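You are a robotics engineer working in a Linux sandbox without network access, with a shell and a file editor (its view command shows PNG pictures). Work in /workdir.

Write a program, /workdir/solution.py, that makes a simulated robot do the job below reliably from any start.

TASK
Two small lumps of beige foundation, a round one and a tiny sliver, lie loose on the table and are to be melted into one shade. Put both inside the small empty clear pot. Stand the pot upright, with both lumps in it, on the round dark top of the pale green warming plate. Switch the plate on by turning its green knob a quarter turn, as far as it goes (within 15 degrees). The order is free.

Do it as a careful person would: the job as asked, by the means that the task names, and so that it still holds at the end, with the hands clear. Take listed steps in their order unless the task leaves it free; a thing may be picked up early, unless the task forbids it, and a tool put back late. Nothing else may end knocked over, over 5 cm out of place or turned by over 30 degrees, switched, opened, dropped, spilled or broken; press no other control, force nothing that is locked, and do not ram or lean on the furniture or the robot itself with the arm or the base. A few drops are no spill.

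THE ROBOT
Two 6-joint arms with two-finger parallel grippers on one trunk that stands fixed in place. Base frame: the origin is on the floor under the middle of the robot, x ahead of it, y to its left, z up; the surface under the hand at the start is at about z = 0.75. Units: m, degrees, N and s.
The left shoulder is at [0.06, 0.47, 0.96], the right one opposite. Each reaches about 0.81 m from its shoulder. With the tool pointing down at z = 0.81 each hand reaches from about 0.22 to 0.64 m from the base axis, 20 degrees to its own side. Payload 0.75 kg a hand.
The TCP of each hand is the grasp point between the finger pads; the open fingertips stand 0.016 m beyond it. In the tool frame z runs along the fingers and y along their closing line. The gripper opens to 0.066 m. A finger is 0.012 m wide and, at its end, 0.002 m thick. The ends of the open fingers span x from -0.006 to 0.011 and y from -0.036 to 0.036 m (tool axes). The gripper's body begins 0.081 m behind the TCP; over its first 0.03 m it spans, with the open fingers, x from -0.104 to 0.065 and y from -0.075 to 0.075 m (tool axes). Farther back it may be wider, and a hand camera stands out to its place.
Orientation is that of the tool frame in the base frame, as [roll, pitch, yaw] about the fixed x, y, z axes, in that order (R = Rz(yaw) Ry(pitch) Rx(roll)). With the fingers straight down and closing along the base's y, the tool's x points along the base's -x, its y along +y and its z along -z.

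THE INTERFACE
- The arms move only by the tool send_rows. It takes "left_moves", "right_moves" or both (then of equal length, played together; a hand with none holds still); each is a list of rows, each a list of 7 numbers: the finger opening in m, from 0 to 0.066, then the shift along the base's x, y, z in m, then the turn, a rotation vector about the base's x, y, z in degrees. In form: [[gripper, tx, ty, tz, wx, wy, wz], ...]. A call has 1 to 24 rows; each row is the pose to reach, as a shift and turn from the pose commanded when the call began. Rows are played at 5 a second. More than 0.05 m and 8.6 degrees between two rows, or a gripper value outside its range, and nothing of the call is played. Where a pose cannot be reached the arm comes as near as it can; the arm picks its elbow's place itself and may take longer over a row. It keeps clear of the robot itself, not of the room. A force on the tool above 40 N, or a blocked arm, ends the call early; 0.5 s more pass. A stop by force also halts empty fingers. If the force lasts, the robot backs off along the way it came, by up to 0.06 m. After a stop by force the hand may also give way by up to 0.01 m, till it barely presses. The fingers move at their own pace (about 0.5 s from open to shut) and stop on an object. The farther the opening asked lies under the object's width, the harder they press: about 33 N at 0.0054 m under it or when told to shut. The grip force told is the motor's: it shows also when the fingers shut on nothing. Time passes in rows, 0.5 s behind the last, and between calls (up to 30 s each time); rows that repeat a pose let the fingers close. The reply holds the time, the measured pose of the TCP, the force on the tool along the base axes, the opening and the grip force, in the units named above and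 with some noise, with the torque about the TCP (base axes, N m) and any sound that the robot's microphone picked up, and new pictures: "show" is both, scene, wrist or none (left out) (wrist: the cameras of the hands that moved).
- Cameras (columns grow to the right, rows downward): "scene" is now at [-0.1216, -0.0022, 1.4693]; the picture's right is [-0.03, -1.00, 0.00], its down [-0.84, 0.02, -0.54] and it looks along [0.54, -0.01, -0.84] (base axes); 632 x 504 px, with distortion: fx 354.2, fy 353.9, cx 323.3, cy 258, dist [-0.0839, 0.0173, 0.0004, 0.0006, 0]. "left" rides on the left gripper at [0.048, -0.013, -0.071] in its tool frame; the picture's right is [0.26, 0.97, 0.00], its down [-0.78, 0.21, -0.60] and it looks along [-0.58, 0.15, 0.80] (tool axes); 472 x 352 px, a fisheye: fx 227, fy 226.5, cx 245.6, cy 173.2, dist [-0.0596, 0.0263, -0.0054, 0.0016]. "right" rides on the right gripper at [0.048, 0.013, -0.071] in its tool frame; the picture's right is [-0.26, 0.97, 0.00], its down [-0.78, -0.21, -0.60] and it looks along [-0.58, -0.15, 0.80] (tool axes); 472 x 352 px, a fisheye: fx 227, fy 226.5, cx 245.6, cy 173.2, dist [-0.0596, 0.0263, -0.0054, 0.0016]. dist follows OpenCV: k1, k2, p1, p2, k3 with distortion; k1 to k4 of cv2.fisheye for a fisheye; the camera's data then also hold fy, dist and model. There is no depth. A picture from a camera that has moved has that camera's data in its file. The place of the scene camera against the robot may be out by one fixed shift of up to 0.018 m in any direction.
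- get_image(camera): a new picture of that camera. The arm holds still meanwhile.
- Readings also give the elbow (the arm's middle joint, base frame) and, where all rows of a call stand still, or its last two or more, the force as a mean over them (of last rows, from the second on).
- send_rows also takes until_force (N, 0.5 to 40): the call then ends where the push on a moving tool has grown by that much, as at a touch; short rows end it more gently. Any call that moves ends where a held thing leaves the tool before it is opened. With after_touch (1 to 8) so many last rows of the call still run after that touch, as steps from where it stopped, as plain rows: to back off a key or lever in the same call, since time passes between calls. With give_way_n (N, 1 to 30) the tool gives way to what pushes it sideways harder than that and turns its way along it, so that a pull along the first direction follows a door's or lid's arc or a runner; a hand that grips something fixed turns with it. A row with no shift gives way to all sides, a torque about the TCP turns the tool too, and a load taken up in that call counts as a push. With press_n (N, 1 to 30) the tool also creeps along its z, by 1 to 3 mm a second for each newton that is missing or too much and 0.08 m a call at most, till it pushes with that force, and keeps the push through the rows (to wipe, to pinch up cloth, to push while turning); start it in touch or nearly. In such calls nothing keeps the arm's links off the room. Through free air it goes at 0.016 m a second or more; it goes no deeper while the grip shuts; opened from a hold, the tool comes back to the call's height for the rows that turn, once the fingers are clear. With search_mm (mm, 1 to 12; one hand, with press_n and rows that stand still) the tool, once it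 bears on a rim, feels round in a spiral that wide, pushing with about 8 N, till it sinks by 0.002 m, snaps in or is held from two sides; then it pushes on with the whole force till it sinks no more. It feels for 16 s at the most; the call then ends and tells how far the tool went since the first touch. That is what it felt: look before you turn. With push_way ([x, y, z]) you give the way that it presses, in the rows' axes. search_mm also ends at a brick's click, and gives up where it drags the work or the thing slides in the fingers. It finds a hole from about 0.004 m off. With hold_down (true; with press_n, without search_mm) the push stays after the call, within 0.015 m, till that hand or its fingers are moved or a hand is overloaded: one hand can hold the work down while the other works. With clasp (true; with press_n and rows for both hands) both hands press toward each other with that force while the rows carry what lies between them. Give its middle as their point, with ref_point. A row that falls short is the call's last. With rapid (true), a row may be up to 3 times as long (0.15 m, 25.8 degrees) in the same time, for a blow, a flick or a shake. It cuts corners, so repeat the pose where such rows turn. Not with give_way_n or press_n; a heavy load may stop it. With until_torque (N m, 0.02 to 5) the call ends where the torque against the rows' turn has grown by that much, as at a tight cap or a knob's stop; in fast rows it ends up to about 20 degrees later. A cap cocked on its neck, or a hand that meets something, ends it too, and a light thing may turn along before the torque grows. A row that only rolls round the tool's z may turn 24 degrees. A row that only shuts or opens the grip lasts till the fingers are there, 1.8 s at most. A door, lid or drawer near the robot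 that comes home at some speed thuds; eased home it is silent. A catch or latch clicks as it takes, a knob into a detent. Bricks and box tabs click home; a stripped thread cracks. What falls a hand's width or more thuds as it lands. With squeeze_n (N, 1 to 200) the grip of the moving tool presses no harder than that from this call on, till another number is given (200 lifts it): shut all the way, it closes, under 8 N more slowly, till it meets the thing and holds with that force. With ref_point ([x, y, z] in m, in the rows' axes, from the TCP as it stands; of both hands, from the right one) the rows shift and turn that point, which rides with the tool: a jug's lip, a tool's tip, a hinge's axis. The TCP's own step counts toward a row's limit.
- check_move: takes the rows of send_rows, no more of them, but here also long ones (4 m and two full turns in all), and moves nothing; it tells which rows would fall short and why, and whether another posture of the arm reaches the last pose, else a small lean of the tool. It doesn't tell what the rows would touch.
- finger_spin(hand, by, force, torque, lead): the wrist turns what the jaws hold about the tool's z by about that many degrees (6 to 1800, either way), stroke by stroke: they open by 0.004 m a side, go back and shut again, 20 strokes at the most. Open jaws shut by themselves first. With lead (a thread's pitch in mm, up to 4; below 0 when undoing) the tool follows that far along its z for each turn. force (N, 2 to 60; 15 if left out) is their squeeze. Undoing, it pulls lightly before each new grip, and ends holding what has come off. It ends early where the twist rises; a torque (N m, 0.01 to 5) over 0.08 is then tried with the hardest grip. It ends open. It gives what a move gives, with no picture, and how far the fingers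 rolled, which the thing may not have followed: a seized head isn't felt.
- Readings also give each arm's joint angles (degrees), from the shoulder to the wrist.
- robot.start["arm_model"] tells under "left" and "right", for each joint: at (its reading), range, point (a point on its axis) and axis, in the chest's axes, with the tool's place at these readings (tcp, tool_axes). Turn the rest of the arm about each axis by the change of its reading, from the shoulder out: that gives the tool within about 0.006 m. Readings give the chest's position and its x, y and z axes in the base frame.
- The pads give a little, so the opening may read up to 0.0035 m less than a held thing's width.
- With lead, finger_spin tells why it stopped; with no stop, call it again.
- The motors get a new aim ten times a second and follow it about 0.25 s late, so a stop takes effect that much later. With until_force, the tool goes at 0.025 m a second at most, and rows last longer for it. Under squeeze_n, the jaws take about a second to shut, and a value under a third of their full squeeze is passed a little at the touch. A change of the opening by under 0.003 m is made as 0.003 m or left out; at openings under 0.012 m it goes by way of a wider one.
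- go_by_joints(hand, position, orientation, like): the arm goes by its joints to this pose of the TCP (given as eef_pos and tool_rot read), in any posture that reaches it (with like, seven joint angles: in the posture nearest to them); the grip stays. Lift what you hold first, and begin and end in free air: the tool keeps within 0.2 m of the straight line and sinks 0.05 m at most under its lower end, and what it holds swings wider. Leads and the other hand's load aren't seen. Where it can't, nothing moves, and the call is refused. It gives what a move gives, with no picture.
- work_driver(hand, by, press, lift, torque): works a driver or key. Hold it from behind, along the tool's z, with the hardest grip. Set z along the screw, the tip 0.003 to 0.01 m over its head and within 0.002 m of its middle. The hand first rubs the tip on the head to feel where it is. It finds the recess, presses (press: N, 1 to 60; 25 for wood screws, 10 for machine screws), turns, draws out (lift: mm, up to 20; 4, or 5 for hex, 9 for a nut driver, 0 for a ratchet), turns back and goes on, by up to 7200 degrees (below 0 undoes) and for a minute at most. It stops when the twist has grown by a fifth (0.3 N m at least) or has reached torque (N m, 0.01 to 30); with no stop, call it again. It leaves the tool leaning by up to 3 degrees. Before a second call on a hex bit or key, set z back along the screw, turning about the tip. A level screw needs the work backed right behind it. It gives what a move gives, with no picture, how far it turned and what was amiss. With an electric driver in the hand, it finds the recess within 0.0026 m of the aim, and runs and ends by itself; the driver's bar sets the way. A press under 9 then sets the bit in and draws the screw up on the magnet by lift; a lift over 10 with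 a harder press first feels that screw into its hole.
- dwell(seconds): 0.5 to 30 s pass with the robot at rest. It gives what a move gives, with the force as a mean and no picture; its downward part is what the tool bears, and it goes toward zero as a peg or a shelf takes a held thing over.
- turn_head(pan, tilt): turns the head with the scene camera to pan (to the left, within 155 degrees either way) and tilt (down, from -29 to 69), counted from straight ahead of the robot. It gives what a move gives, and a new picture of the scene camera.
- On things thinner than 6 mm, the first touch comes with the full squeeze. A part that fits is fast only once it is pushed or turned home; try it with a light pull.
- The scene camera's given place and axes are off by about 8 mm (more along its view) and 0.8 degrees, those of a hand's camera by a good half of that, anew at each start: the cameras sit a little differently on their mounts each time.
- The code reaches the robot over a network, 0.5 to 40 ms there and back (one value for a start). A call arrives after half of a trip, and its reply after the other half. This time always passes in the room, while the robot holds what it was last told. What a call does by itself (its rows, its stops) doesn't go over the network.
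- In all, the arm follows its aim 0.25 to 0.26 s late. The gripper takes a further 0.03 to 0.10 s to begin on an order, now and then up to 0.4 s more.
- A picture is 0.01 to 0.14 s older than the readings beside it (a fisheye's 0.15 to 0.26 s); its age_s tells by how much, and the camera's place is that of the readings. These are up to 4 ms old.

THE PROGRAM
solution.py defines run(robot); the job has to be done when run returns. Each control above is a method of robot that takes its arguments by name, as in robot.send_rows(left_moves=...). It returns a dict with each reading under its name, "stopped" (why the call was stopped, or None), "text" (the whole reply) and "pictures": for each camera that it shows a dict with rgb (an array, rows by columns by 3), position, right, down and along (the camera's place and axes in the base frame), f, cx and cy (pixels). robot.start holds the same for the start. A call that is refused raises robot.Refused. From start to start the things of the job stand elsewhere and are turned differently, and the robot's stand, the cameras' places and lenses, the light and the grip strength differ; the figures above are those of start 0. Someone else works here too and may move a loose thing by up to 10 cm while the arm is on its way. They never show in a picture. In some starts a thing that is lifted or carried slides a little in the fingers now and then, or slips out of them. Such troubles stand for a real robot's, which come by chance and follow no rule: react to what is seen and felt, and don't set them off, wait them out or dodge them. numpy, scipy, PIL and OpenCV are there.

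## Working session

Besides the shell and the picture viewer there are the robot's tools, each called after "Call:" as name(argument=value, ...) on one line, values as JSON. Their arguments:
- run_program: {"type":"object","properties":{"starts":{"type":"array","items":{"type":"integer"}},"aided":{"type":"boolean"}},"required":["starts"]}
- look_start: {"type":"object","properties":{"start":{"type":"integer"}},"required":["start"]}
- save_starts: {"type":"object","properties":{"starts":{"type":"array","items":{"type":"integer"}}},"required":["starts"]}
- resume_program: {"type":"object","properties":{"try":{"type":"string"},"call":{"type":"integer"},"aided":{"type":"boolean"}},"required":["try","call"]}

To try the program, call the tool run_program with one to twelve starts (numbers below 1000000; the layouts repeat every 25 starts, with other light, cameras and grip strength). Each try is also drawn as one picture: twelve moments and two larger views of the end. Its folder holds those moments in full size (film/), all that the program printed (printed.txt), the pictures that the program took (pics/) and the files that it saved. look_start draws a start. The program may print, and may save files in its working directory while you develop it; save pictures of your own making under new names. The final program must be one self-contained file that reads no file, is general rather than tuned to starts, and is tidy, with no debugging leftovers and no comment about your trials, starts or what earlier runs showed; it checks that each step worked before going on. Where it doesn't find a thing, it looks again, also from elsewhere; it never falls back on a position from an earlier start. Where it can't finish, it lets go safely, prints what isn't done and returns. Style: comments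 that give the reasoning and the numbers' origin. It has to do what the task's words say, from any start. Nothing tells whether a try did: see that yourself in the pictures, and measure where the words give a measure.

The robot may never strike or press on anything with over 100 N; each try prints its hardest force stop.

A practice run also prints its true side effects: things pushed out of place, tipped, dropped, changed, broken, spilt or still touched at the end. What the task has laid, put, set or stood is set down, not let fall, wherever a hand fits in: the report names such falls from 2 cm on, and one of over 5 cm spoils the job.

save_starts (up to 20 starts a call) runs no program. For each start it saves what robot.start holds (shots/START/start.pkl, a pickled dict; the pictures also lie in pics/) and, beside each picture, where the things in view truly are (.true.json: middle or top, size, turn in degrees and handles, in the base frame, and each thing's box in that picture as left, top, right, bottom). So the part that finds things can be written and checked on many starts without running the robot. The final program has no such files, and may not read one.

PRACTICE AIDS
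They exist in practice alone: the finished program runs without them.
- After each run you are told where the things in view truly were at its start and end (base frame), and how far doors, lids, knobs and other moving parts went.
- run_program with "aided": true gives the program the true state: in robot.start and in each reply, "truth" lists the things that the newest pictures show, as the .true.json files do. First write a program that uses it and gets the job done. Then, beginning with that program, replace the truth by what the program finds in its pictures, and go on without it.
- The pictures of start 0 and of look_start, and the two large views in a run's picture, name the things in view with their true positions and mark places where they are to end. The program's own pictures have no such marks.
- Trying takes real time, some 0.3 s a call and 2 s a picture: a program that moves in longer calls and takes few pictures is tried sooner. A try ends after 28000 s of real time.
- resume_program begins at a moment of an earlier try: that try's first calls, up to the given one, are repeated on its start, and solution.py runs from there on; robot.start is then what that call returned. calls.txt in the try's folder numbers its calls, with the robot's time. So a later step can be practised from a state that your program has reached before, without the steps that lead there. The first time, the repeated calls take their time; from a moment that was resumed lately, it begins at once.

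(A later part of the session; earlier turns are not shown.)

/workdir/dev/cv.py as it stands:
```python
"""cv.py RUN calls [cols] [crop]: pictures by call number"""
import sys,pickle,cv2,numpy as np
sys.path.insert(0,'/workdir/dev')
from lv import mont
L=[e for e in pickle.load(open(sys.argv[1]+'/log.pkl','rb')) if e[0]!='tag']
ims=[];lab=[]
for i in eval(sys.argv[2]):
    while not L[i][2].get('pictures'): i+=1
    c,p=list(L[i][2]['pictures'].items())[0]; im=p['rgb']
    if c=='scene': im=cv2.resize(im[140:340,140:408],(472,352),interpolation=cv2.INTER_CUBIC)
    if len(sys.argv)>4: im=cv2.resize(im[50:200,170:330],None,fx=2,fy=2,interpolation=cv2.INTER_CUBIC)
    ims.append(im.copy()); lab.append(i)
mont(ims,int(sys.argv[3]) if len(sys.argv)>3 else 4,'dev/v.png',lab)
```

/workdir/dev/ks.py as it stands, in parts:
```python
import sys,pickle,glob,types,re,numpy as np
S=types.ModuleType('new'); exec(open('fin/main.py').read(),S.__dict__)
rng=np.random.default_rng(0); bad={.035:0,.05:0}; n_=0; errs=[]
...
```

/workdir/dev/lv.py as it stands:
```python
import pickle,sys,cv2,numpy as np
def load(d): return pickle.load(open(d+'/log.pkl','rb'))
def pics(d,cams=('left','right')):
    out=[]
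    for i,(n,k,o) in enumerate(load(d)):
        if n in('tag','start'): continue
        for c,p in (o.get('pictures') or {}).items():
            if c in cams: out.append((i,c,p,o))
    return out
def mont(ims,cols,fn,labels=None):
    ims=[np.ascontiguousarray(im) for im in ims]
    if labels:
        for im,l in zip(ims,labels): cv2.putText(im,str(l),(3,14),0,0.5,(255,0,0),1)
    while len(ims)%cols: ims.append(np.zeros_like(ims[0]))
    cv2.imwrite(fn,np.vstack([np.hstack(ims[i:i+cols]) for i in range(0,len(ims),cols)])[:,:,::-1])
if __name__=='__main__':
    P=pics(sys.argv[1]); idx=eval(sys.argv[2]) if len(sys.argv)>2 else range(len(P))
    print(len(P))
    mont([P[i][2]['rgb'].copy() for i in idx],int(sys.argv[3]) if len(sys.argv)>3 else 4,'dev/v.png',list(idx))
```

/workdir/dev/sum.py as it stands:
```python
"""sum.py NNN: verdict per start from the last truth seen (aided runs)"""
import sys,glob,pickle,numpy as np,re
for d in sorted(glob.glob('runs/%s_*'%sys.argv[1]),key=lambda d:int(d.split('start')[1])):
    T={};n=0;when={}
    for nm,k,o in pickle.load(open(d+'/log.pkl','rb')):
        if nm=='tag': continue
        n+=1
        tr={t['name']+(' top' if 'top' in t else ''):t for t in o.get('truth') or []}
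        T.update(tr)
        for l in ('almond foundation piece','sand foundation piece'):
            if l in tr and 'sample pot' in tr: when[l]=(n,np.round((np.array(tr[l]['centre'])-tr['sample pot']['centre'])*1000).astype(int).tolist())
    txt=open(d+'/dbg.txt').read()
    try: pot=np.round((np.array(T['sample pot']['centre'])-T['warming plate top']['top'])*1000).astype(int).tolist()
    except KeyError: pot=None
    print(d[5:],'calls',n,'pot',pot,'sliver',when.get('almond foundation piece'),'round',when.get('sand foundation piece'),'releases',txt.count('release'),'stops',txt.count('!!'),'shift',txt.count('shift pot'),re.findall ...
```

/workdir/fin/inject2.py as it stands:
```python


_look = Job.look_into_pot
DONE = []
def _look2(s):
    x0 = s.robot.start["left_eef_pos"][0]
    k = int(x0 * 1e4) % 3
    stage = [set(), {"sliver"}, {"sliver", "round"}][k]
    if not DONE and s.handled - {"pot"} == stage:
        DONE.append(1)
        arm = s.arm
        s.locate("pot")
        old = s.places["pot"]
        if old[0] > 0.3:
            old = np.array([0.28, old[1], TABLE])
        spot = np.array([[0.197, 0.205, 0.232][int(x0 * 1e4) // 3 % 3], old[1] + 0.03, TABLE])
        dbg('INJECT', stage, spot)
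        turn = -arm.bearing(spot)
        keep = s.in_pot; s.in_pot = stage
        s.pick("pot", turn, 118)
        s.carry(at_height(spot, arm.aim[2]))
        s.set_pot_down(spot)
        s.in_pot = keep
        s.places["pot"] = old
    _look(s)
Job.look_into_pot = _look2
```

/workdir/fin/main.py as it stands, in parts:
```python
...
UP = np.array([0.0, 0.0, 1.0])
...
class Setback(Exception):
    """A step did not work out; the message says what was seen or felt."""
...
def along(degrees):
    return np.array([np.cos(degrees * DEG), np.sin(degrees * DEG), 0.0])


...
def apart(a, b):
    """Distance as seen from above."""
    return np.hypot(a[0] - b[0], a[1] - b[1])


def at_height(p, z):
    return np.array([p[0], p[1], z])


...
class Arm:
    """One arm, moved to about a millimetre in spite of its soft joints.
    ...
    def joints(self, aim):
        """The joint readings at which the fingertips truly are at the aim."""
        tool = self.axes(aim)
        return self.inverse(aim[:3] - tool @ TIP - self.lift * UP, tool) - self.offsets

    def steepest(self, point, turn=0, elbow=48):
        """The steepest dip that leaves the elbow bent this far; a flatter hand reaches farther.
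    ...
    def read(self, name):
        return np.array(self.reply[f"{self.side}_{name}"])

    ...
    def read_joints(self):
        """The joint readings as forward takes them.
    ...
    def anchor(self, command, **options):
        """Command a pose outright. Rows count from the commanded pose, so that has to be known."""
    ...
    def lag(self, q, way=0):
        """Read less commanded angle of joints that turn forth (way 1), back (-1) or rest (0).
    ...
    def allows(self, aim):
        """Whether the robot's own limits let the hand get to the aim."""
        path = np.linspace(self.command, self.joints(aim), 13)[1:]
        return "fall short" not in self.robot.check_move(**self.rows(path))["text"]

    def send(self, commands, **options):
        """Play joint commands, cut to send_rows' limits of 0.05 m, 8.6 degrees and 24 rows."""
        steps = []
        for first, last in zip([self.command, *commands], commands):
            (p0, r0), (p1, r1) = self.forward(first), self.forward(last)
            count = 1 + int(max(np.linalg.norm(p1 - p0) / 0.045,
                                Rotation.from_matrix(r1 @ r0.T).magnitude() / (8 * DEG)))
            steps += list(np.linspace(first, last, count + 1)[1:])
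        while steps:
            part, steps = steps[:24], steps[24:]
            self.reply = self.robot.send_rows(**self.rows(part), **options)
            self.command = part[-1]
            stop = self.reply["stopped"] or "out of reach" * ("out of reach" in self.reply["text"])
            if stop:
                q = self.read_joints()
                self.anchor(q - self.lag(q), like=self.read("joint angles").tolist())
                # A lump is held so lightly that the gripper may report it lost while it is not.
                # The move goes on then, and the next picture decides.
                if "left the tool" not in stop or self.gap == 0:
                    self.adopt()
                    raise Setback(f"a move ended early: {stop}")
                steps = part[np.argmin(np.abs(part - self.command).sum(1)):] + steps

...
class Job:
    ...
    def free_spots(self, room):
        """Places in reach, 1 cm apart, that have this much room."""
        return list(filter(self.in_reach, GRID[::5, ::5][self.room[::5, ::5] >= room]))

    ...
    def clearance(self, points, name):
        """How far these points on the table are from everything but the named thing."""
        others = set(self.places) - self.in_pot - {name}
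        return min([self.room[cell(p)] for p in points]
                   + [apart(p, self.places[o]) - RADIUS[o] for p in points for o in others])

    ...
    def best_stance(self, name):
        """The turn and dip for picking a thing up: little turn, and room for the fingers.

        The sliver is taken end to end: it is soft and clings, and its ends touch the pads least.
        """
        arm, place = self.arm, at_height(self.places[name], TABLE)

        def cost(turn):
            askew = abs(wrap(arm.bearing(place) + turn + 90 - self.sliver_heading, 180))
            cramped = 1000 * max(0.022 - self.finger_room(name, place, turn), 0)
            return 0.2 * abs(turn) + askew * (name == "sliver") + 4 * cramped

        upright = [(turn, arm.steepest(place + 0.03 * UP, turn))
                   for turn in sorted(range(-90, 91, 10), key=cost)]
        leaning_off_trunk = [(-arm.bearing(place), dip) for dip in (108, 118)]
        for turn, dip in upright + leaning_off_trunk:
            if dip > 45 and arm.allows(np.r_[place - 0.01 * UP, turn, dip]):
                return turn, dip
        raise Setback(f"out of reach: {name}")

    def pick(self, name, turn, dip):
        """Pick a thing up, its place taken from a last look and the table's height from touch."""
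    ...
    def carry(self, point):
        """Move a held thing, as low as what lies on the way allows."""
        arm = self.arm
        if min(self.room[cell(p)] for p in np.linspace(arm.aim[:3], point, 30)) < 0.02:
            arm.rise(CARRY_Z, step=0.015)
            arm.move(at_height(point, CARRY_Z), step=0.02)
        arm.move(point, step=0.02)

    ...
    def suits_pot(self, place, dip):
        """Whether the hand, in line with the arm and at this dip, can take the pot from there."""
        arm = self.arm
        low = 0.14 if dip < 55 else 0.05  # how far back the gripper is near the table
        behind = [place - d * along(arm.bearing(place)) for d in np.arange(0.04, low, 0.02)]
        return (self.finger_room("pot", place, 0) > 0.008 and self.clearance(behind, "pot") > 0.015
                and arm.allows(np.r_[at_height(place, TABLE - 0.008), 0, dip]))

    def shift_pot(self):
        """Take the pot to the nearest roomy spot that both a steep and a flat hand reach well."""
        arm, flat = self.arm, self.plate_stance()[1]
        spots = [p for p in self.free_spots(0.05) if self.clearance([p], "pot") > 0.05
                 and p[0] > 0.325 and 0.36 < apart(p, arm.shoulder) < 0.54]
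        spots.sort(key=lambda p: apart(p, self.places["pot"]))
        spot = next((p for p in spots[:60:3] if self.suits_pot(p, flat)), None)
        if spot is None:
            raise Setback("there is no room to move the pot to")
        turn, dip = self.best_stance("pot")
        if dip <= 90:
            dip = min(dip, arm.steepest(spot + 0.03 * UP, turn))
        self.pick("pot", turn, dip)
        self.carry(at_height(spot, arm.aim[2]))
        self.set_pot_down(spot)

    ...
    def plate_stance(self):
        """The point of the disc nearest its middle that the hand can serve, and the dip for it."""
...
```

Call:
run_program(starts=[29,26,36,39], aided=true)

```text
start 29: the program ran to its end; ended at 335 s after 221 calls; force stops 0; side effects: none; picture: runs/053_start29/film.png
truly, at the start (base frame, m): almond foundation piece middle [0.297, -0.084, 0.753]; sample pot middle [0.432, -0.062, 0.758], turned 28.0 degrees; sand foundation piece middle [0.254, -0.154, 0.756]; warming plate top [0.662, -0.199, 0.774], turned -108.0 degrees; warming plate knob middle [0.591, -0.21, 0.779], turned to 0.0 degrees (shut 0.0, open 90.0); green cosmetic spatula middle [0.334, -0.358, 0.756], turned -39.0 degrees; metal tamper middle [0.491, -0.251, 0.775], turned -135.0 degrees; palette lid middle [0.417, -0.488, 0.762], turned to -0.0 degrees (shut 0.0, open 175.0); small lip brush middle [0.499, -0.159, 0.754], turned 48.0 degrees; foundation brush middle [0.486, -0.129, 0.757], turned 43.0 degrees; black makeup palette middle [0.417, -0.488, 0.756], turned -134.0 degrees; sand cream pan middle [0.452, -0.484, 0.756], turned -135.0 degrees; sand foundation middle [0.308, -0.559, 0.797], slid to -0.0 (shut 0.0, open 0.015); cocoa cream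 pan middle [0.473, -0.503, 0.756], turned -135.0 degrees; sand foundation stick middle [0.308, -0.559, 0.784], turned 45.0 degrees; amber cream pan middle [0.454, -0.525, 0.756], turned -135.0 degrees
truly, at the end (base frame, m): sample pot middle [0.659, -0.202, 0.783], turned 4.0 degrees; sand foundation piece middle [0.66, -0.198, 0.784]; warming plate top [0.663, -0.198, 0.774], turned -110.0 degrees; warming plate knob middle [0.592, -0.206, 0.779], turned to 90.0 degrees (shut 0.0, open 90.0); sand foundation middle [0.308, -0.559, 0.797], slid to -0.0 (shut 0.0, open 0.015); almond foundation middle [0.28, -0.591, 0.797], slid to -0.0 (shut 0.0, open 0.015); sand foundation stick middle [0.308, -0.559, 0.784], turned 45.0 degrees; honey foundation middle [0.255, -0.622, 0.797], slid to -0.0 (shut 0.0, open 0.015); almond foundation stick middle [0.28, -0.591, 0.784], turned 45.0 degrees; sand stick cap middle [0.35, -0.6, 0.781], turned 45.0 degrees; white work board middle [0.265, -0.541, 0.751], turned -133.0 degrees; honey foundation stick middle [0.255, -0.622, 0.784], turned 45.0 degrees; toffee foundation middle [0.229, -0.644, 0.797], slid to -0.0 (shut 0.0, open 0.015); almond stick cap middle [0.321, -0.632, 0.781], turned 45.0 degrees; palette lid middle [0.417, -0.488, 0.762], turned to -0.0 degrees (shut 0.0, open 175.0); green cosmetic spatula middle [0.334, -0.358, 0.756], turned -39.0 degrees
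truly, parts that move: warming plate knob turns from 0 (shut) to 90 (open) degrees: 0 at the start, 0 to 90 on the way, 90 at the end; palette lid turns from 0 (shut) to 175 (open) degrees: -0 at the start, -0 to -0 on the way, -0 at the end; sand foundation slides from 0 (shut) to 15 (open) mm: -0 at the start, -0 to -0 on the way, -0 at the end; almond foundation slides from 0 (shut) to 15 (open) mm: -0 at the start, -0 to -0 on the way, -0 at the end; honey foundation slides from 0 (shut) to 15 (open) mm: -0 at the start, -0 to -0 on the way, -0 at the end; toffee foundation slides from 0 (shut) to 15 (open) mm: -0 at the start, -0 to -0 on the way, -0 at the end; sand stick twist base turns from 0 (shut) to 900 (open) degrees: -0 at the start, -0 to -0 on the way, -0 at the end; top organiser drawer slides from 0 (shut) to 90 (open) mm: 0 at the start, 0 to 0 on the way, 0 at the end
Setback: a move ended early: out of reach

start 26: the program ran to its end; ended at 454 s after 525 calls; force stops 0; side effects: none; picture: runs/053_start26/film.png
truly, at the start (base frame, m): almond foundation piece middle [0.269, 0.1, 0.753]; sample pot middle [0.255, 0.152, 0.758], turned -94.0 degrees; sand foundation piece middle [0.289, 0.02, 0.756]; warming plate top [0.657, 0.249, 0.774], turned -58.0 degrees; warming plate knob middle [0.619, 0.188, 0.779], turned to 0.0 degrees (shut 0.0, open 90.0); green cosmetic spatula middle [0.489, -0.067, 0.756], turned 6.0 degrees; foundation brush middle [0.435, 0.203, 0.757], turned 88.0 degrees; metal tamper middle [0.525, 0.12, 0.775], turned -90.0 degrees; small lip brush middle [0.465, 0.191, 0.754], turned 93.0 degrees; warming plate middle [0.646, 0.242, 0.762], turned -58.0 degrees; brush cup middle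 [0.75, 0.38, 0.795], turned -90.0 degrees; palette lid middle [0.64, -0.1, 0.762], turned to -0.0 degrees (shut 0.0, open 175.0); black makeup palette middle [0.64, -0.1, 0.756], turned -89.0 degrees; sand cream pan middle [0.662, -0.073, 0.756], turned -90.0 degrees; white work board middle [0.57, -0.245, 0.751], turned -88.0 degrees; sand foundation stick middle [0.613, -0.227, 0.784], turned 90.0 degrees
truly, at the end (base frame, m): almond foundation piece middle [0.269, 0.1, 0.753]; sample pot middle [0.186, 0.19, 0.758], turned -101.0 degrees; sand foundation piece middle [0.289, 0.02, 0.756]; warming plate top [0.656, 0.242, 0.774], turned -59.0 degrees; warming plate knob middle [0.617, 0.182, 0.779], turned to 90.0 degrees (shut 0.0, open 90.0); foundation brush middle [0.435, 0.203, 0.757], turned 88.0 degrees; small lip brush middle [0.465, 0.191, 0.754], turned 93.0 degrees; metal tamper middle [0.525, 0.12, 0.775], turned -90.0 degrees; green cosmetic spatula middle [0.489, -0.067, 0.756], turned 6.0 degrees; cocoa foundation stick middle [0.63, -0.456, 0.784], turned 90.0 degrees; chestnut foundation stick middle [0.627, -0.415, 0.784], turned 90.0 degrees; amber foundation stick middle [0.623, -0.379, 0.784], turned 90.0 degrees
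truly, parts that move: warming plate knob turns from 0 (shut) to 90 (open) degrees: 0 at the start, 0 to 90 on the way, 90 at the end; palette lid turns from 0 (shut) to 175 (open) degrees: -0 at the start, -0 to -0 on the way, -0 at the end; sand stick twist base turns from 0 (shut) to 900 (open) degrees: -0 at the start, -0 to -0 on the way, -0 at the end; sand foundation slides from 0 (shut) to 15 (open) mm: -0 at the start, -0 to -0 on the way, -0 at the end; top organiser drawer slides from 0 (shut) to 90 (open) mm: 0 at the start, 0 to 0 on the way, 0 at the end; middle organiser drawer slides from 0 (shut) to 90 (open) mm: 0 at the start, 0 to 0 on the way, 0 at the end; bottom organiser drawer slides from 0 (shut) to 90 (open) mm: 0 at the start, 0 to 0 on the way, 0 at the end; cocoa foundation slides from 0 (shut) to 15 (open) mm: -0 at the start, -0 to -0 on the way, -0 at the end
Setback: a move ended early: out of reach
Setback: a move ended early: out of reach
Setback: a move ended early: out of reach
Setback: a move ended early: out of reach
Setback: a move ended early: out of reach
Setback: a move ended early: out of reach
Setback: a move ended early: out of reach
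Setback: a move ended early: out of reach
Setback: a move ended early: out of reach
Setback: a move ended early: out of reach
Setback: a move ended early: out of reach
Setback: a move ended early: out of reach
Not done: the sliver lump is not in the pot; the round lump is not in the pot; the pot is not on the plate

start 36: the program ran to its end; ended at 251 s after 190 calls; force stops 1, the hardest at 52 N; side effects: pot is still touched; picture: runs/053_start36/film.png
truly, at the start (base frame, m): almond foundation piece middle [0.269, 0.1, 0.753]; sample pot middle [0.305, 0.172, 0.758], turned -100.0 degrees; sand foundation piece middle [0.289, 0.02, 0.756]; warming plate top [0.681, 0.209, 0.774], turned -123.0 degrees; warming plate knob middle [0.61, 0.216, 0.779], turned to 0.0 degrees (shut 0.0, open 90.0); green cosmetic spatula middle [0.489, -0.067, 0.756], turned 6.0 degrees; foundation brush middle [0.435, 0.203, 0.757], turned 88.0 degrees; small lip brush middle [0.466, 0.19, 0.754], turned 93.0 degrees; metal tamper middle [0.525, 0.12, 0.775], turned -90.0 degrees; palette lid middle [0.64, -0.1, 0.762], turned to -0.0 degrees (shut 0.0, open 175.0); black makeup palette middle [0.64, -0.1, 0.756], turned -89.0 degrees; warming plate middle [0.67, 0.216, 0.762], turned -123.0 degrees; white work board middle [0.57, -0.245, 0.751], turned -88.0 degrees; sand cream pan middle [0.662, -0.073, 0.756], turned -90.0 degrees; sand foundation stick middle [0.613, -0.228, 0.784], turned 90.0 degrees
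truly, at the end (base frame, m): almond foundation piece middle [0.19, 0.212, 0.757]; sample pot middle [0.183, 0.21, 0.759], turned -115.0 degrees; sand foundation piece middle [0.289, 0.02, 0.756]; warming plate top [0.68, 0.208, 0.774], turned -124.0 degrees; warming plate knob middle [0.609, 0.218, 0.779], turned to 90.0 degrees (shut 0.0, open 90.0); foundation brush middle [0.435, 0.203, 0.757], turned 88.0 degrees; small lip brush middle [0.466, 0.19, 0.754], turned 93.0 degrees; metal tamper middle [0.525, 0.12, 0.775], turned -90.0 degrees; green cosmetic spatula middle [0.489, -0.067, 0.756], turned 6.0 degrees; chestnut foundation stick middle [0.626, -0.415, 0.784], turned 90.0 degrees; cocoa foundation stick middle [0.63, -0.456, 0.784], turned 90.0 degrees; amber foundation stick middle [0.623, -0.379, 0.784], turned 90.0 degrees; toffee foundation stick middle [0.617, -0.344, 0.784], turned 90.0 degrees
truly, parts that move: warming plate knob turns from 0 (shut) to 90 (open) degrees: 0 at the start, 0 to 90 on the way, 90 at the end; palette lid turns from 0 (shut) to 175 (open) degrees: -0 at the start, -0 to -0 on the way, -0 at the end; toffee foundation slides from 0 (shut) to 15 (open) mm: -0 at the start, -0 to -0 on the way, -0 at the end; honey foundation slides from 0 (shut) to 15 (open) mm: -0 at the start, -0 to -0 on the way, -0 at the end; sand stick twist base turns from 0 (shut) to 900 (open) degrees: -0 at the start, -0 to -0 on the way, -0 at the end; sand foundation slides from 0 (shut) to 15 (open) mm: -0 at the start, -0 to -0 on the way, -0 at the end; top organiser drawer slides from 0 (shut) to 90 (open) mm: 0 at the start, 0 to 0 on the way, 0 at the end; middle organiser drawer slides from 0 (shut) to 90 (open) mm: 0 at the start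, 0 to 0 on the way, 0 at the end
Setback: it found no way there; nothing moved
Setback: it found no way there; nothing moved
Setback: a move ended early: stopped in row 2 (left hand): the force on the tool passed its limit at 52 N (the readings are from after the stop); the commanded pose is now the measured one
Setback: a move ended early: out of reach
Setback: a move ended early: out of reach
Setback: a move ended early: out of reach
Setback: a move ended early: out of reach
Setback: a move ended early: out of reach
Setback: a move ended early: out of reach
Setback: a move ended early: out of reach
Setback: a move ended early: out of reach
Setback: a move ended early: out of reach
Not done: the round lump is not in the pot; the pot is not on the plate

start 39: the program ran to its end; ended at 455 s after 330 calls; force stops 0; side effects: none; picture: runs/053_start39/film.png
truly, at the start (base frame, m): almond foundation piece middle [0.319, 0.15, 0.753]; sample pot middle [0.285, 0.199, 0.758], turned 172.0 degrees; sand foundation piece middle [0.339, 0.07, 0.756]; warming plate top [0.706, 0.251, 0.774], turned -103.0 degrees; warming plate knob middle [0.637, 0.234, 0.779], turned to 0.0 degrees (shut 0.0, open 90.0); green cosmetic spatula middle [0.539, -0.017, 0.756], turned 6.0 degrees; foundation brush middle [0.485, 0.253, 0.757], turned 88.0 degrees; small lip brush middle [0.516, 0.24, 0.754], turned 93.0 degrees; metal tamper middle [0.575, 0.17, 0.775], turned -90.0 degrees; warming plate middle [0.693, 0.254, 0.762], turned -103.0 degrees; white work board middle [0.62, -0.195, 0.751], turned -88.0 degrees
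truly, at the end (base frame, m): sample pot middle [0.709, 0.246, 0.783], turned -167.0 degrees; sand foundation piece middle [0.706, 0.245, 0.785]; warming plate top [0.709, 0.248, 0.774], turned -106.0 degrees; warming plate knob middle [0.638, 0.235, 0.779], turned to 90.0 degrees (shut 0.0, open 90.0); foundation brush middle [0.485, 0.253, 0.757], turned 88.0 degrees; small lip brush middle [0.516, 0.24, 0.754], turned 93.0 degrees
truly, parts that move: warming plate knob turns from 0 (shut) to 90 (open) degrees: 0 at the start, 0 to 90 on the way, 90 at the end; palette lid turns from 0 (shut) to 175 (open) degrees: -0 at the start, -0 to -0 on the way, -0 at the end; sand foundation slides from 0 (shut) to 15 (open) mm: -0 at the start, -0 to -0 on the way, -0 at the end; sand stick twist base turns from 0 (shut) to 900 (open) degrees: -0 at the start, -0 to -0 on the way, -0 at the end; top organiser drawer slides from 0 (shut) to 90 (open) mm: 0 at the start, 0 to 0 on the way, 0 at the end; middle organiser drawer slides from 0 (shut) to 90 (open) mm: 0 at the start, 0 to 0 on the way, 0 at the end; bottom organiser drawer slides from 0 (shut) to 90 (open) mm: 0 at the start, 0 to 0 on the way, 0 at the end
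```

```bash
cd /workdir && python dev/sum.py 053 | cut -c1-200; for s in 29 26 36 39; do echo == $s; grep -A32 INJECT runs/053_start$s/dbg.txt | grep -v "None\|touch" | head -14 | cut -c1-150; done
```

```text
053_start26 calls 526 pot [-470, -52, -16] sliver (526, [83, -90, -5]) round (526, [103, -170, -2]) releases 0 stops 12 shift 12 [('[160]', "Setback('a move ended early: out of reach') "), ('[193]', "
053_start29 calls 222 pot [-4, -4, 9] sliver (222, [4, -8, 1]) round (222, [1, 4, 1]) releases 2 stops 1 shift 0 [('[165]', "Setback('a move ended early: out of reach') ")]
053_start36 calls 189 pot [-497, 2, -15] sliver (189, [7, 2, -2]) round (189, [106, -190, -3]) releases 2 stops 13 shift 0 [('[165]', "Refused('it found no way there; nothing moved') Traceback (most r
053_start39 calls 331 pot [0, -2, 9] sliver (294, [9, 1, -3]) round (331, [-3, -1, 2]) releases 3 stops 0 shift 1 []
== 29
[154] INJECT {'round', 'sliver'} [ 0.2  -0.02  0.75]
[154] pick ('pot', np.float64(-71.98179994375806), 118)
[158] spot pot [435.9 -54.1 750. ] true [432. -60. 758.] 
[164] !! out of reach
[165] SETBACK Setback('a move ended early: out of reach') 
[171] survey [('round', [438.0, -53.0])] [ 665.8 -192.4  779.2] [ 594.1 -199.4  777.2]
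[173] spot pot [435.4 -54.  750. ] true [432. -60. 758.] 
[180] in pot {'round', 'sliver'} [0.9 2.  9.9] true [ 7. -6. 10.] [-1.  4.  9.]
[181] pick ('pot', 0, np.float64(60.0))
[197] picked pot 29.9
[200] set down at [ 665.8 -192.4  779.2]
[219] turned 95 90.0 [ 666.1 -193.1  774.8] [ 663. -198.  774.]
== 26
[80] INJECT set() [0.2  0.19 0.75]
[80] pick ('pot', np.float64(63.745943336356255), 118)
[84] spot pot [261.3 160.1 750. ] true [255. 152. 758.] 
[99] picked pot 29.7
[102] set down at [197.  192.2 750. ]
[133] spot pot [191.3 203.6 750. ] true [186. 190. 758.] 
[135] spot pot [192.7 201.2 750. ] true [186. 190. 758.] 
[135] shift pot
[156] pick ('pot', np.float64(63.723417942366055), 108)
[159] !! out of reach
[160] SETBACK Setback('a move ended early: out of reach') 
[166] survey [('sliver', [282.0, 111.0]), ('round', [301.0, 30.0]), ('sliver', [481.0, 137.0]), ('sliver', [284.0, 112.0]), ('round', [303.0, 31.0]), 
[168] spot pot [192.7 201.3 750. ] true [186. 190. 758.] 
[168] shift pot
== 36
[127] INJECT {'sliver'} [0.2  0.21 0.75]
[127] pick ('pot', np.float64(62.176071319523686), 118)
[131] spot pot [315.1 180.5 750. ] true [305. 172. 758.] 
[144] picked pot 29.7
[147] set down at [197.  210.4 750. ]
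[165] !! out of reach
[165] SETBACK Refused('it found no way there; nothing moved') Traceback (most recent call last):
  File "solution.py", line 1544, in _attempt2
    try: _attempt(s)
         ~~~~~~~~^^^
  File "solution.py", line 753, in attempt
    self.fill_pot()
    ~~~~~~~~~~~~~^^
  File "solution.py", line 1276, in fill_pot
== 39
[180] INJECT {'round', 'sliver'} [0.23 0.24 0.75]
[180] pick ('pot', np.float64(53.6627670358778), 118)
[184] spot pot [330.9 204.5 750. ] true [338. 212. 758.] 
[201] picked pot 30.0
[202] set down at [232.  235.8 750. ]
[229] spot pot [225.2 243.5 750. ] true [232. 246. 758.] 
[231] spot pot [225.5 241.9 750. ] true [232. 246. 758.] 
[231] shift pot
[239] pick ('pot', 80, 90.0)
[243] spot pot [225.3 240.  750. ] true [232. 246. 758.] 
[262] picked pot 29.7
[265] set down at [360. 260. 750.]
[282] spot pot [356.4 264.7 750. ] true [361. 271. 758.] 
[289] in pot {'round', 'sliver'} [-1.4 -0.  10.1] true [9. 1. 5.] [-3.  0. 11.]
```

```bash
cd /workdir && python - <<'E'
import pickle,numpy as np
for s,rng in ((26,range(155,161)),(29,range(162,166))):
    L=pickle.load(open('runs/053_start%d/log.pkl'%s,'rb'))
    for i in rng:
        n,k,o=L[i]
        h='left' if s==26 else 'right'
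        t=o['text']
        if n!='check_move': t=' | '.join(l for l in t.split('\n') if not l.startswith(('left_','right_','chest','head','clock')) or l.startswith((h+'_eef',h+'_joint',h+'_tool_rot')))
        print(s,i,n,len(k.get(h+'_moves',[])),t[:600])
print(L[0][2]['arm_model']['left']['range'])
E
```

```text
26 155 check_move 12 left hand would fall short: row 9, 10, 11, 12 (row 9: the arm would meet the robot's body; short by 0.008 m and 6.0 degrees; no clear posture reaches the last pose from here)
26 156 check_move 12 every row is in reach
26 157 send_rows 3 left_eef_pos: [0.2381, 0.1789, 0.8525] | left_tool_rot: [-176.7, 0.1, 127.1] | left_joint angles: [56.6, 9.9, 0.0, 120.2, 4.3, 49.7, 0.9] | left joints allow a turn about the tool's z of: [170.0, -170.0]
26 158 send_rows 16 left_eef_pos: [0.1922, 0.1903, 0.8531] | left_tool_rot: [-177.9, -20.2, -177.5] | left_joint angles: [53.3, 10.9, 0.0, 121.7, 21.0, 59.1, 43.3] | left joints allow a turn about the tool's z of: [210.0, -130.0]
26 159 send_rows 7 left_eef_pos: [0.1942, 0.1887, 0.8486] | left_tool_rot: [-177.5, -19.7, -177.5] | left_joint angles: [53.2, 11.5, 0.0, 121.8, 21.1, 57.8, 43.0] | left hand out of reach, approached as far as the arm can: row 1 (row 1: the arm would meet the robot's body; short by 0.02 m and 1.0 degrees) | left joints allow a turn about the tool's z of: [120.0, 0.0]
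26 160 go_by_joints 0 left_eef_pos: [0.194, 0.1887, 0.8484] | left_tool_rot: [-177.5, -19.8, -177.5] | left_joint angles: [53.3, 11.6, 0.0, 121.8, 21.1, 57.8, 43.1]
29 162 send_rows 4 right_eef_pos: [0.4416, -0.0654, 0.7841] | right_tool_rot: [-177.5, -27.2, 155.7] | right_joint angles: [38.7, 70.7, 0.0, 27.2, 23.0, 97.0, 62.1] | right joints allow a turn about the tool's z of: [110.0, -230.0]
29 163 send_rows 4 right_eef_pos: [0.4422, -0.065, 0.7853] | right_tool_rot: [-177.6, -27.2, 156.0] | right_joint angles: [38.7, 71.2, 0.0, 26.0, 23.0, 97.6, 62.2] | right joints allow a turn about the tool's z of: [110.0, -230.0]
29 164 send_rows 8 right_eef_pos: [0.4369, -0.0698, 0.7675] | right_tool_rot: [-176.6, -27.5, 155.4] | right_joint angles: [38.7, 70.2, 0.0, 31.5, 22.8, 94.3, 60.9] | right hand out of reach, approached as far as the arm can: row 2 (row 2: joint 2 at its end (1 is at the shoulder); short by 0.007 m and 0.0 degrees) | right joints allow a turn about the tool's z of: [110.0, -230.0]
29 165 go_by_joints 0 right_eef_pos: [0.4372, -0.0695, 0.7678] | right_tool_rot: [-176.7, -27.5, 155.4] | right_joint angles: [38.7, 70.3, 0.0, 31.4, 22.8, 94.3, 60.9]
[[-175.0, 175.0], [-104.0, 70.0], [0.0, 0.0], [2.0, 178.0], [-175.0, 175.0], [-105.0, 126.0], [-175.0, 175.0]]
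```

```bash
cd /workdir && python - <<'E'
s=open('fin/main.py').read()
def rep(a,b):
    global s
    assert s.count(a)==1,(s.count(a),a)
    s=s.replace(a,b)
rep('''                q = self.read_joints()
                self.anchor(q - self.lag(q), like=self.read("joint angles").tolist())
''','''                q = self.command = self.read_joints()
                with contextlib.suppress(self.robot.Refused):  # close by the trunk, q has to do
                    self.anchor(q - self.lag(q), like=self.read("joint angles").tolist())
''')
rep('''            if dip > 45 and arm.allows(np.r_[place - 0.01 * UP, turn, dip]):
''','''            # The trunk's top juts out, so the way down counts as well as its end.
            if dip > 45 and all(arm.allows(np.r_[place + z * UP, turn, dip])
                                for z in (-0.01, 0.03, 0.06)):
''')
old=s[s.index('        arm, flat = self.arm, self.plate_stance()[1]'):s.index('        self.carry(at_height(spot, arm.aim[2]))')]
new='''        arm, flat = self.arm, self.plate_stance()[1]
        turn, dip = self.best_stance("pot")
        leaning = dip > 90
        farthest = 0.46 if leaning else 0.54  # where the elbow still has its usual bend
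        spots = [p for p in self.free_spots(0.05) if self.clearance([p], "pot") > 0.05
                 and p[0] > 0.325 and 0.36 < apart(p, arm.shoulder) < farthest]
        spots.sort(key=lambda p: apart(p, self.places["pot"]))
        spot = next((p for p in spots[:60:3] if self.suits_pot(p, flat)), None)
        if spot is None:
            raise Setback("there is no room to move the pot to")
        self.pick("pot", turn, dip if leaning else min(dip, arm.steepest(spot + 0.03 * UP, turn)))
'''
rep(old,new)
open('fin/main.py','w').write(s)
E
awk 'length>100' fin/main.py; python - <<'E'
import sys,pickle,numpy as np
sys.path.insert(0,'/workdir/fin')
import main as M
class R: start=pickle.load(open('/workdir/shots/0/start.pkl','rb'))
a=M.Arm(R,'left')
for d in (0.42,0.46,0.5,0.54):
    p=a.shoulder+d*M.along(-50); p[2]=0.75
    print(d,[np.round(a.joints(np.r_[p,t,dip])[[1,2,4]]/M.DEG).tolist() for t,dip in ((0,90),(45,118),(60,118),(75,118),(75,108))])
E
sed -i 's/\[0.197, 0.205, 0.232\]/[0.215, 0.21, 0.228]/; s/        if old\[0\] > 0.3:/        if apart(old, arm.shoulder) > 0.47:\n            keep = s.in_pot; s.in_pot = stage; s.pick("pot", 0, arm.steepest(old)); old = np.array([0.34, 0.19 * np.sign(arm.shoulder[1]), TABLE]); s.carry(at_height(old, arm.aim[2])); s.set_pot_down(old); s.locate("pot"); s.in_pot = keep\n        if old[0] > 0.3:/; s/old\[1\] + 0.03/old[1] - 0.0/' fin/inject2.py; cat fin/main.py fin/trace.py fin/inject2.py > solution.py
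```

```text
0.42 [[44.0, 91.0, 45.0], [58.0, 69.0, 77.0], [56.0, 75.0, 70.0], [52.0, 82.0, 63.0], [48.0, 86.0, 55.0]]
0.46 [[50.0, 80.0, 50.0], [66.0, 54.0, 84.0], [62.0, 61.0, 76.0], [58.0, 69.0, 68.0], [54.0, 74.0, 60.0]]
0.5 [[56.0, 67.0, 57.0], [75.0, 34.0, 93.0], [70.0, 45.0, 84.0], [65.0, 55.0, 75.0], [61.0, 61.0, 67.0]]
0.54 [[64.0, 52.0, 64.0], [92.0, 0.0, 110.0], [84.0, 16.0, 98.0], [74.0, 36.0, 83.0], [69.0, 44.0, 75.0]]
```

Call:
run_program(starts=[29,26,36], aided=true)

```text
start 29: the program ran to its end; ended at 480 s after 369 calls; force stops 0; side effects: none; picture: runs/054_start29/film.png
truly, at the start (base frame, m): almond foundation piece middle [0.297, -0.084, 0.753]; sample pot middle [0.432, -0.062, 0.758], turned 28.0 degrees; sand foundation piece middle [0.254, -0.154, 0.756]; warming plate top [0.662, -0.199, 0.774], turned -108.0 degrees; warming plate knob middle [0.591, -0.21, 0.779], turned to 0.0 degrees (shut 0.0, open 90.0); green cosmetic spatula middle [0.334, -0.358, 0.756], turned -39.0 degrees; metal tamper middle [0.491, -0.251, 0.775], turned -135.0 degrees; palette lid middle [0.417, -0.488, 0.762], turned to -0.0 degrees (shut 0.0, open 175.0); small lip brush middle [0.499, -0.159, 0.754], turned 48.0 degrees; foundation brush middle [0.486, -0.129, 0.757], turned 43.0 degrees; black makeup palette middle [0.417, -0.488, 0.756], turned -134.0 degrees; sand cream pan middle [0.452, -0.484, 0.756], turned -135.0 degrees; sand foundation middle [0.308, -0.559, 0.797], slid to -0.0 (shut 0.0, open 0.015); cocoa cream pan middle [0.473, -0.503, 0.756], turned -135.0 degrees; sand foundation stick middle [0.308, -0.559, 0.784], turned 45.0 degrees; amber cream pan middle [0.454, -0.525, 0.756], turned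 -135.0 degrees
truly, at the end (base frame, m): sample pot middle [0.657, -0.204, 0.783], turned 5.0 degrees; sand foundation piece middle [0.655, -0.2, 0.783]; warming plate top [0.663, -0.198, 0.774], turned -109.0 degrees; warming plate knob middle [0.592, -0.207, 0.779], turned to 90.0 degrees (shut 0.0, open 90.0); sand foundation middle [0.308, -0.559, 0.797], slid to -0.0 (shut 0.0, open 0.015); almond foundation middle [0.28, -0.591, 0.797], slid to -0.0 (shut 0.0, open 0.015); sand foundation stick middle [0.308, -0.559, 0.784], turned 45.0 degrees; honey foundation middle [0.255, -0.622, 0.797], slid to -0.0 (shut 0.0, open 0.015); almond foundation stick middle [0.28, -0.591, 0.784], turned 45.0 degrees; sand stick cap middle [0.35, -0.6, 0.781], turned 45.0 degrees; white work board middle [0.265, -0.541, 0.751], turned -133.0 degrees; honey foundation stick middle [0.255, -0.622, 0.784], turned 45.0 degrees; toffee foundation middle [0.229, -0.644, 0.797], slid to -0.0 (shut 0.0, open 0.015); almond stick cap middle [0.321, -0.632, 0.781], turned 45.0 degrees; palette lid middle [0.417, -0.488, 0.762], turned to -0.0 degrees (shut 0.0, open 175.0); green cosmetic spatula middle [0.334, -0.358, 0.756], turned -39.0 degrees
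truly, parts that move: warming plate knob turns from 0 (shut) to 90 (open) degrees: 0 at the start, 0 to 90 on the way, 90 at the end; palette lid turns from 0 (shut) to 175 (open) degrees: -0 at the start, -0 to -0 on the way, -0 at the end; sand foundation slides from 0 (shut) to 15 (open) mm: -0 at the start, -0 to -0 on the way, -0 at the end; almond foundation slides from 0 (shut) to 15 (open) mm: -0 at the start, -0 to -0 on the way, -0 at the end; honey foundation slides from 0 (shut) to 15 (open) mm: -0 at the start, -0 to -0 on the way, -0 at the end; toffee foundation slides from 0 (shut) to 15 (open) mm: -0 at the start, -0 to -0 on the way, -0 at the end; sand stick twist base turns from 0 (shut) to 900 (open) degrees: -0 at the start, -0 to -0 on the way, -0 at the end; top organiser drawer slides from 0 (shut) to 90 (open) mm: 0 at the start, 0 to 0 on the way, 0 at the end

start 26: the program ran to its end; ended at 463 s after 343 calls; force stops 0; side effects: none; picture: runs/054_start26/film.png
truly, at the start (base frame, m): almond foundation piece middle [0.269, 0.1, 0.753]; sample pot middle [0.255, 0.152, 0.758], turned -94.0 degrees; sand foundation piece middle [0.289, 0.02, 0.756]; warming plate top [0.657, 0.249, 0.774], turned -58.0 degrees; warming plate knob middle [0.619, 0.188, 0.779], turned to 0.0 degrees (shut 0.0, open 90.0); green cosmetic spatula middle [0.489, -0.067, 0.756], turned 6.0 degrees; foundation brush middle [0.435, 0.203, 0.757], turned 88.0 degrees; metal tamper middle [0.525, 0.12, 0.775], turned -90.0 degrees; small lip brush middle [0.465, 0.191, 0.754], turned 93.0 degrees; warming plate middle [0.646, 0.242, 0.762], turned -58.0 degrees; brush cup middle [0.75, 0.38, 0.795], turned -90.0 degrees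; palette lid middle [0.64, -0.1, 0.762], turned to -0.0 degrees (shut 0.0, open 175.0); black makeup palette middle [0.64, -0.1, 0.756], turned -89.0 degrees; sand cream pan middle [0.662, -0.073, 0.756], turned -90.0 degrees; white work board middle [0.57, -0.245, 0.751], turned -88.0 degrees; sand foundation stick middle [0.613, -0.227, 0.784], turned 90.0 degrees
truly, at the end (base frame, m): sample pot middle [0.661, 0.238, 0.783], turned -10.0 degrees; sand foundation piece middle [0.658, 0.235, 0.783]; warming plate top [0.658, 0.24, 0.774], turned -61.0 degrees; warming plate knob middle [0.618, 0.181, 0.779], turned to 90.0 degrees (shut 0.0, open 90.0); foundation brush middle [0.435, 0.203, 0.757], turned 88.0 degrees; small lip brush middle [0.465, 0.191, 0.754], turned 93.0 degrees; cocoa foundation stick middle [0.63, -0.456, 0.784], turned 90.0 degrees; chestnut foundation stick middle [0.627, -0.415, 0.784], turned 90.0 degrees; amber foundation stick middle [0.623, -0.379, 0.784], turned 90.0 degrees
truly, parts that move: warming plate knob turns from 0 (shut) to 90 (open) degrees: 0 at the start, 0 to 90 on the way, 90 at the end; palette lid turns from 0 (shut) to 175 (open) degrees: -0 at the start, -0 to -0 on the way, -0 at the end; sand stick twist base turns from 0 (shut) to 900 (open) degrees: -0 at the start, -0 to -0 on the way, -0 at the end; sand foundation slides from 0 (shut) to 15 (open) mm: -0 at the start, -0 to -0 on the way, -0 at the end; top organiser drawer slides from 0 (shut) to 90 (open) mm: 0 at the start, 0 to 0 on the way, 0 at the end; middle organiser drawer slides from 0 (shut) to 90 (open) mm: 0 at the start, 0 to 0 on the way, 0 at the end; bottom organiser drawer slides from 0 (shut) to 90 (open) mm: 0 at the start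, 0 to 0 on the way, 0 at the end

start 36: the program ran to its end; ended at 754 s after 526 calls; force stops 0; side effects: none; picture: runs/054_start36/film.png
truly, at the start (base frame, m): almond foundation piece middle [0.269, 0.1, 0.753]; sample pot middle [0.305, 0.172, 0.758], turned -100.0 degrees; sand foundation piece middle [0.289, 0.02, 0.756]; warming plate top [0.681, 0.209, 0.774], turned -123.0 degrees; warming plate knob middle [0.61, 0.216, 0.779], turned to 0.0 degrees (shut 0.0, open 90.0); green cosmetic spatula middle [0.489, -0.067, 0.756], turned 6.0 degrees; foundation brush middle [0.435, 0.203, 0.757], turned 88.0 degrees; small lip brush middle [0.466, 0.19, 0.754], turned 93.0 degrees; metal tamper middle [0.525, 0.12, 0.775], turned -90.0 degrees; palette lid middle [0.64, -0.1, 0.762], turned to -0.0 degrees (shut 0.0, open 175.0); black makeup palette middle [0.64, -0.1, 0.756], turned -89.0 degrees; warming plate middle [0.67, 0.216, 0.762], turned -123.0 degrees; white work board middle [0.57, -0.245, 0.751], turned -88.0 degrees; sand cream pan middle [0.662, -0.073, 0.756], turned -90.0 degrees; sand foundation stick middle [0.613, -0.228, 0.784], turned 90.0 degrees
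truly, at the end (base frame, m): sample pot middle [0.2, 0.243, 0.758], turned -116.0 degrees; sand foundation piece middle [0.289, 0.02, 0.756]; warming plate top [0.684, 0.208, 0.774], turned -126.0 degrees; warming plate knob middle [0.613, 0.22, 0.779], turned to 90.0 degrees (shut 0.0, open 90.0); foundation brush middle [0.435, 0.203, 0.757], turned 88.0 degrees; small lip brush middle [0.466, 0.19, 0.754], turned 93.0 degrees; metal tamper middle [0.525, 0.12, 0.775], turned -90.0 degrees; warming plate middle [0.673, 0.216, 0.762], turned -126.0 degrees; chestnut foundation stick middle [0.626, -0.415, 0.784], turned 90.0 degrees; cocoa foundation stick middle [0.63, -0.456, 0.784], turned 90.0 degrees; brush cup middle [0.75, 0.38, 0.795], turned -90.0 degrees; amber foundation stick middle [0.623, -0.379, 0.784], turned 90.0 degrees; toffee foundation stick middle [0.617, -0.344, 0.784], turned 90.0 degrees
truly, parts that move: warming plate knob turns from 0 (shut) to 90 (open) degrees: 0 at the start, 0 to 90 on the way, 90 at the end; palette lid turns from 0 (shut) to 175 (open) degrees: -0 at the start, -0 to -0 on the way, -0 at the end; toffee foundation slides from 0 (shut) to 15 (open) mm: -0 at the start, -0 to -0 on the way, -0 at the end; honey foundation slides from 0 (shut) to 15 (open) mm: -0 at the start, -0 to -0 on the way, -0 at the end; sand stick twist base turns from 0 (shut) to 900 (open) degrees: -0 at the start, -0 to -0 on the way, -0 at the end; sand foundation slides from 0 (shut) to 15 (open) mm: -0 at the start, -0 to -0 on the way, -0 at the end; top organiser drawer slides from 0 (shut) to 90 (open) mm: 0 at the start, 0 to 0 on the way, 0 at the end; middle organiser drawer slides from 0 (shut) to 90 (open) mm: 0 at the start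, 0 to 0 on the way, 0 at the end
Setback: nowhere to be found: pot
Setback: nowhere to be found: pot
Setback: nowhere to be found: pot
Setback: nowhere to be found: pot
Setback: nowhere to be found: pot
Setback: nowhere to be found: pot
Setback: nowhere to be found: pot
Setback: nowhere to be found: pot
Setback: nowhere to be found: pot
Setback: nowhere to be found: pot
Setback: nowhere to be found: pot
Setback: nowhere to be found: pot
Not done: the sliver lump is not in the pot; the round lump is not in the pot; the pot is not on the plate
```

```bash
cd /workdir && python dev/sum.py 054 | cut -c1-200; for s in 29 26 36; do echo == $s; grep -A32 INJECT runs/054_start$s/dbg.txt | grep -v "None\|touch" | head -14 | cut -c1-150; done
```

```text
054_start26 calls 344 pot [3, -2, 9] sliver (344, [8, 3, -5]) round (344, [-3, -3, 0]) releases 3 stops 0 shift 1 []
054_start29 calls 370 pot [-6, -6, 9] sliver (367, [2, -10, 2]) round (370, [-2, 4, 0]) releases 2 stops 0 shift 1 []
054_start36 calls 527 pot [-484, 35, -16] sliver (527, [7, 5, -1]) round (527, [89, -223, -2]) releases 2 stops 0 shift 0 [('[190]', "NotFound('nowhere to be found: pot') "), ('[222]', "NotFound('nowh
== 29
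[208] INJECT {'sliver', 'round'} [ 0.21 -0.19  0.75]
[208] pick ('pot', np.float64(-61.82140989004083), 118)
[212] spot pot [ 334.2 -196.1  750. ] true [ 333. -197.  758.] 
[225] picked pot 29.6
[228] set down at [ 210. -190.  750.]
[254] spot pot [ 208.  -195.6  750. ] true [ 204. -197.  758.] 
[256] spot pot [ 206.9 -194.9  750. ] true [ 204. -197.  758.] 
[256] shift pot
[279] pick ('pot', np.float64(-61.89746423459428), 108)
[283] spot pot [ 207.4 -196.4  750. ] true [ 204. -197.  758.] 
[299] picked pot 29.6
[302] set down at [ 330. -190.  750.]
[318] spot pot [ 327.4 -191.8  750. ] true [ 323. -197.  758.] 
[325] in pot {'sliver', 'round'} [-1.5  0.4  8.9] true [ 5. -7. 10.] [-3.  4.  8.]
== 26
[87] INJECT set() [0.21 0.16 0.75]
[87] pick ('pot', np.float64(63.26404446311723), 118)
[91] spot pot [262.1 160.1 750. ] true [255. 152. 758.] 
[105] picked pot 29.7
[108] set down at [215.  162.3 750. ]
[126] spot pot [214.  168.9 750. ] true [206. 158. 758.] 
[128] spot pot [213.  168.5 750. ] true [206. 158. 758.] 
[128] shift pot
[151] pick ('pot', np.float64(63.08735849214727), 108)
[155] spot pot [212.7 166.1 750. ] true [206. 158. 758.] 
[169] picked pot 29.7
[172] set down at [330. 170. 750.]
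[188] spot pot [325.8 173.7 750. ] true [319. 163. 758.] 
[188] in pot set() [0. 0. 0.] true [-50. -63.   3.] [ -30. -143.    6.]
== 36
[127] INJECT {'sliver'} [0.21 0.24 0.75]
[127] pick ('pot', np.float64(55.76512055284549), 118)
[131] spot pot [340.5 242.5 750. ] true [332. 232. 758.] 
[147] picked pot 29.7
[150] set down at [215.  242.2 750. ]
[180] spot pot [209.  250.2 750. ] true [200. 243. 758.] 
[190] SETBACK NotFound('nowhere to be found: pot') 
[196] survey [('round', [304.0, 28.0]), ('sliver', [486.0, 130.0]), ('round', [307.0, 29.0]), ('round', [300.0, 28.0])] [692.6 225.  775. ] [621.4 235
[212] spot pot [208.9 249.9 750. ] true [200. 243. 758.] 
```

```bash
cd /workdir && grep -A26 INJECT runs/054_start36/dbg.txt | tail -14 | cut -c1-120; python dev/cv.py runs/054_start36 "[180,182,212,214]" 4
```

```text
[180] spot pot [209.  250.2 750. ] true [200. 243. 758.] 
[182] spot pot None true [200. 243. 758.] 
[184] spot pot None true [200. 243. 758.] 
[186] spot pot None true [200. 243. 758.] 
[188] spot pot None true [200. 243. 758.] 
[190] spot pot None true [200. 243. 758.] 
[190] SETBACK NotFound('nowhere to be found: pot') 
[196] survey [('round', [304.0, 28.0]), ('sliver', [486.0, 130.0]), ('round', [307.0, 29.0]), ('round', [300.0, 28.0])] 
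[198] spot pot None true [200. 243. 758.] 
[200] spot pot None true [200. 243. 758.] 
[202] spot pot None true [200. 243. 758.] 
[204] spot pot None true [200. 243. 758.] 
[206] spot pot None true [200. 243. 758.] 
[208] spot pot None true [200. 243. 758.] 
```

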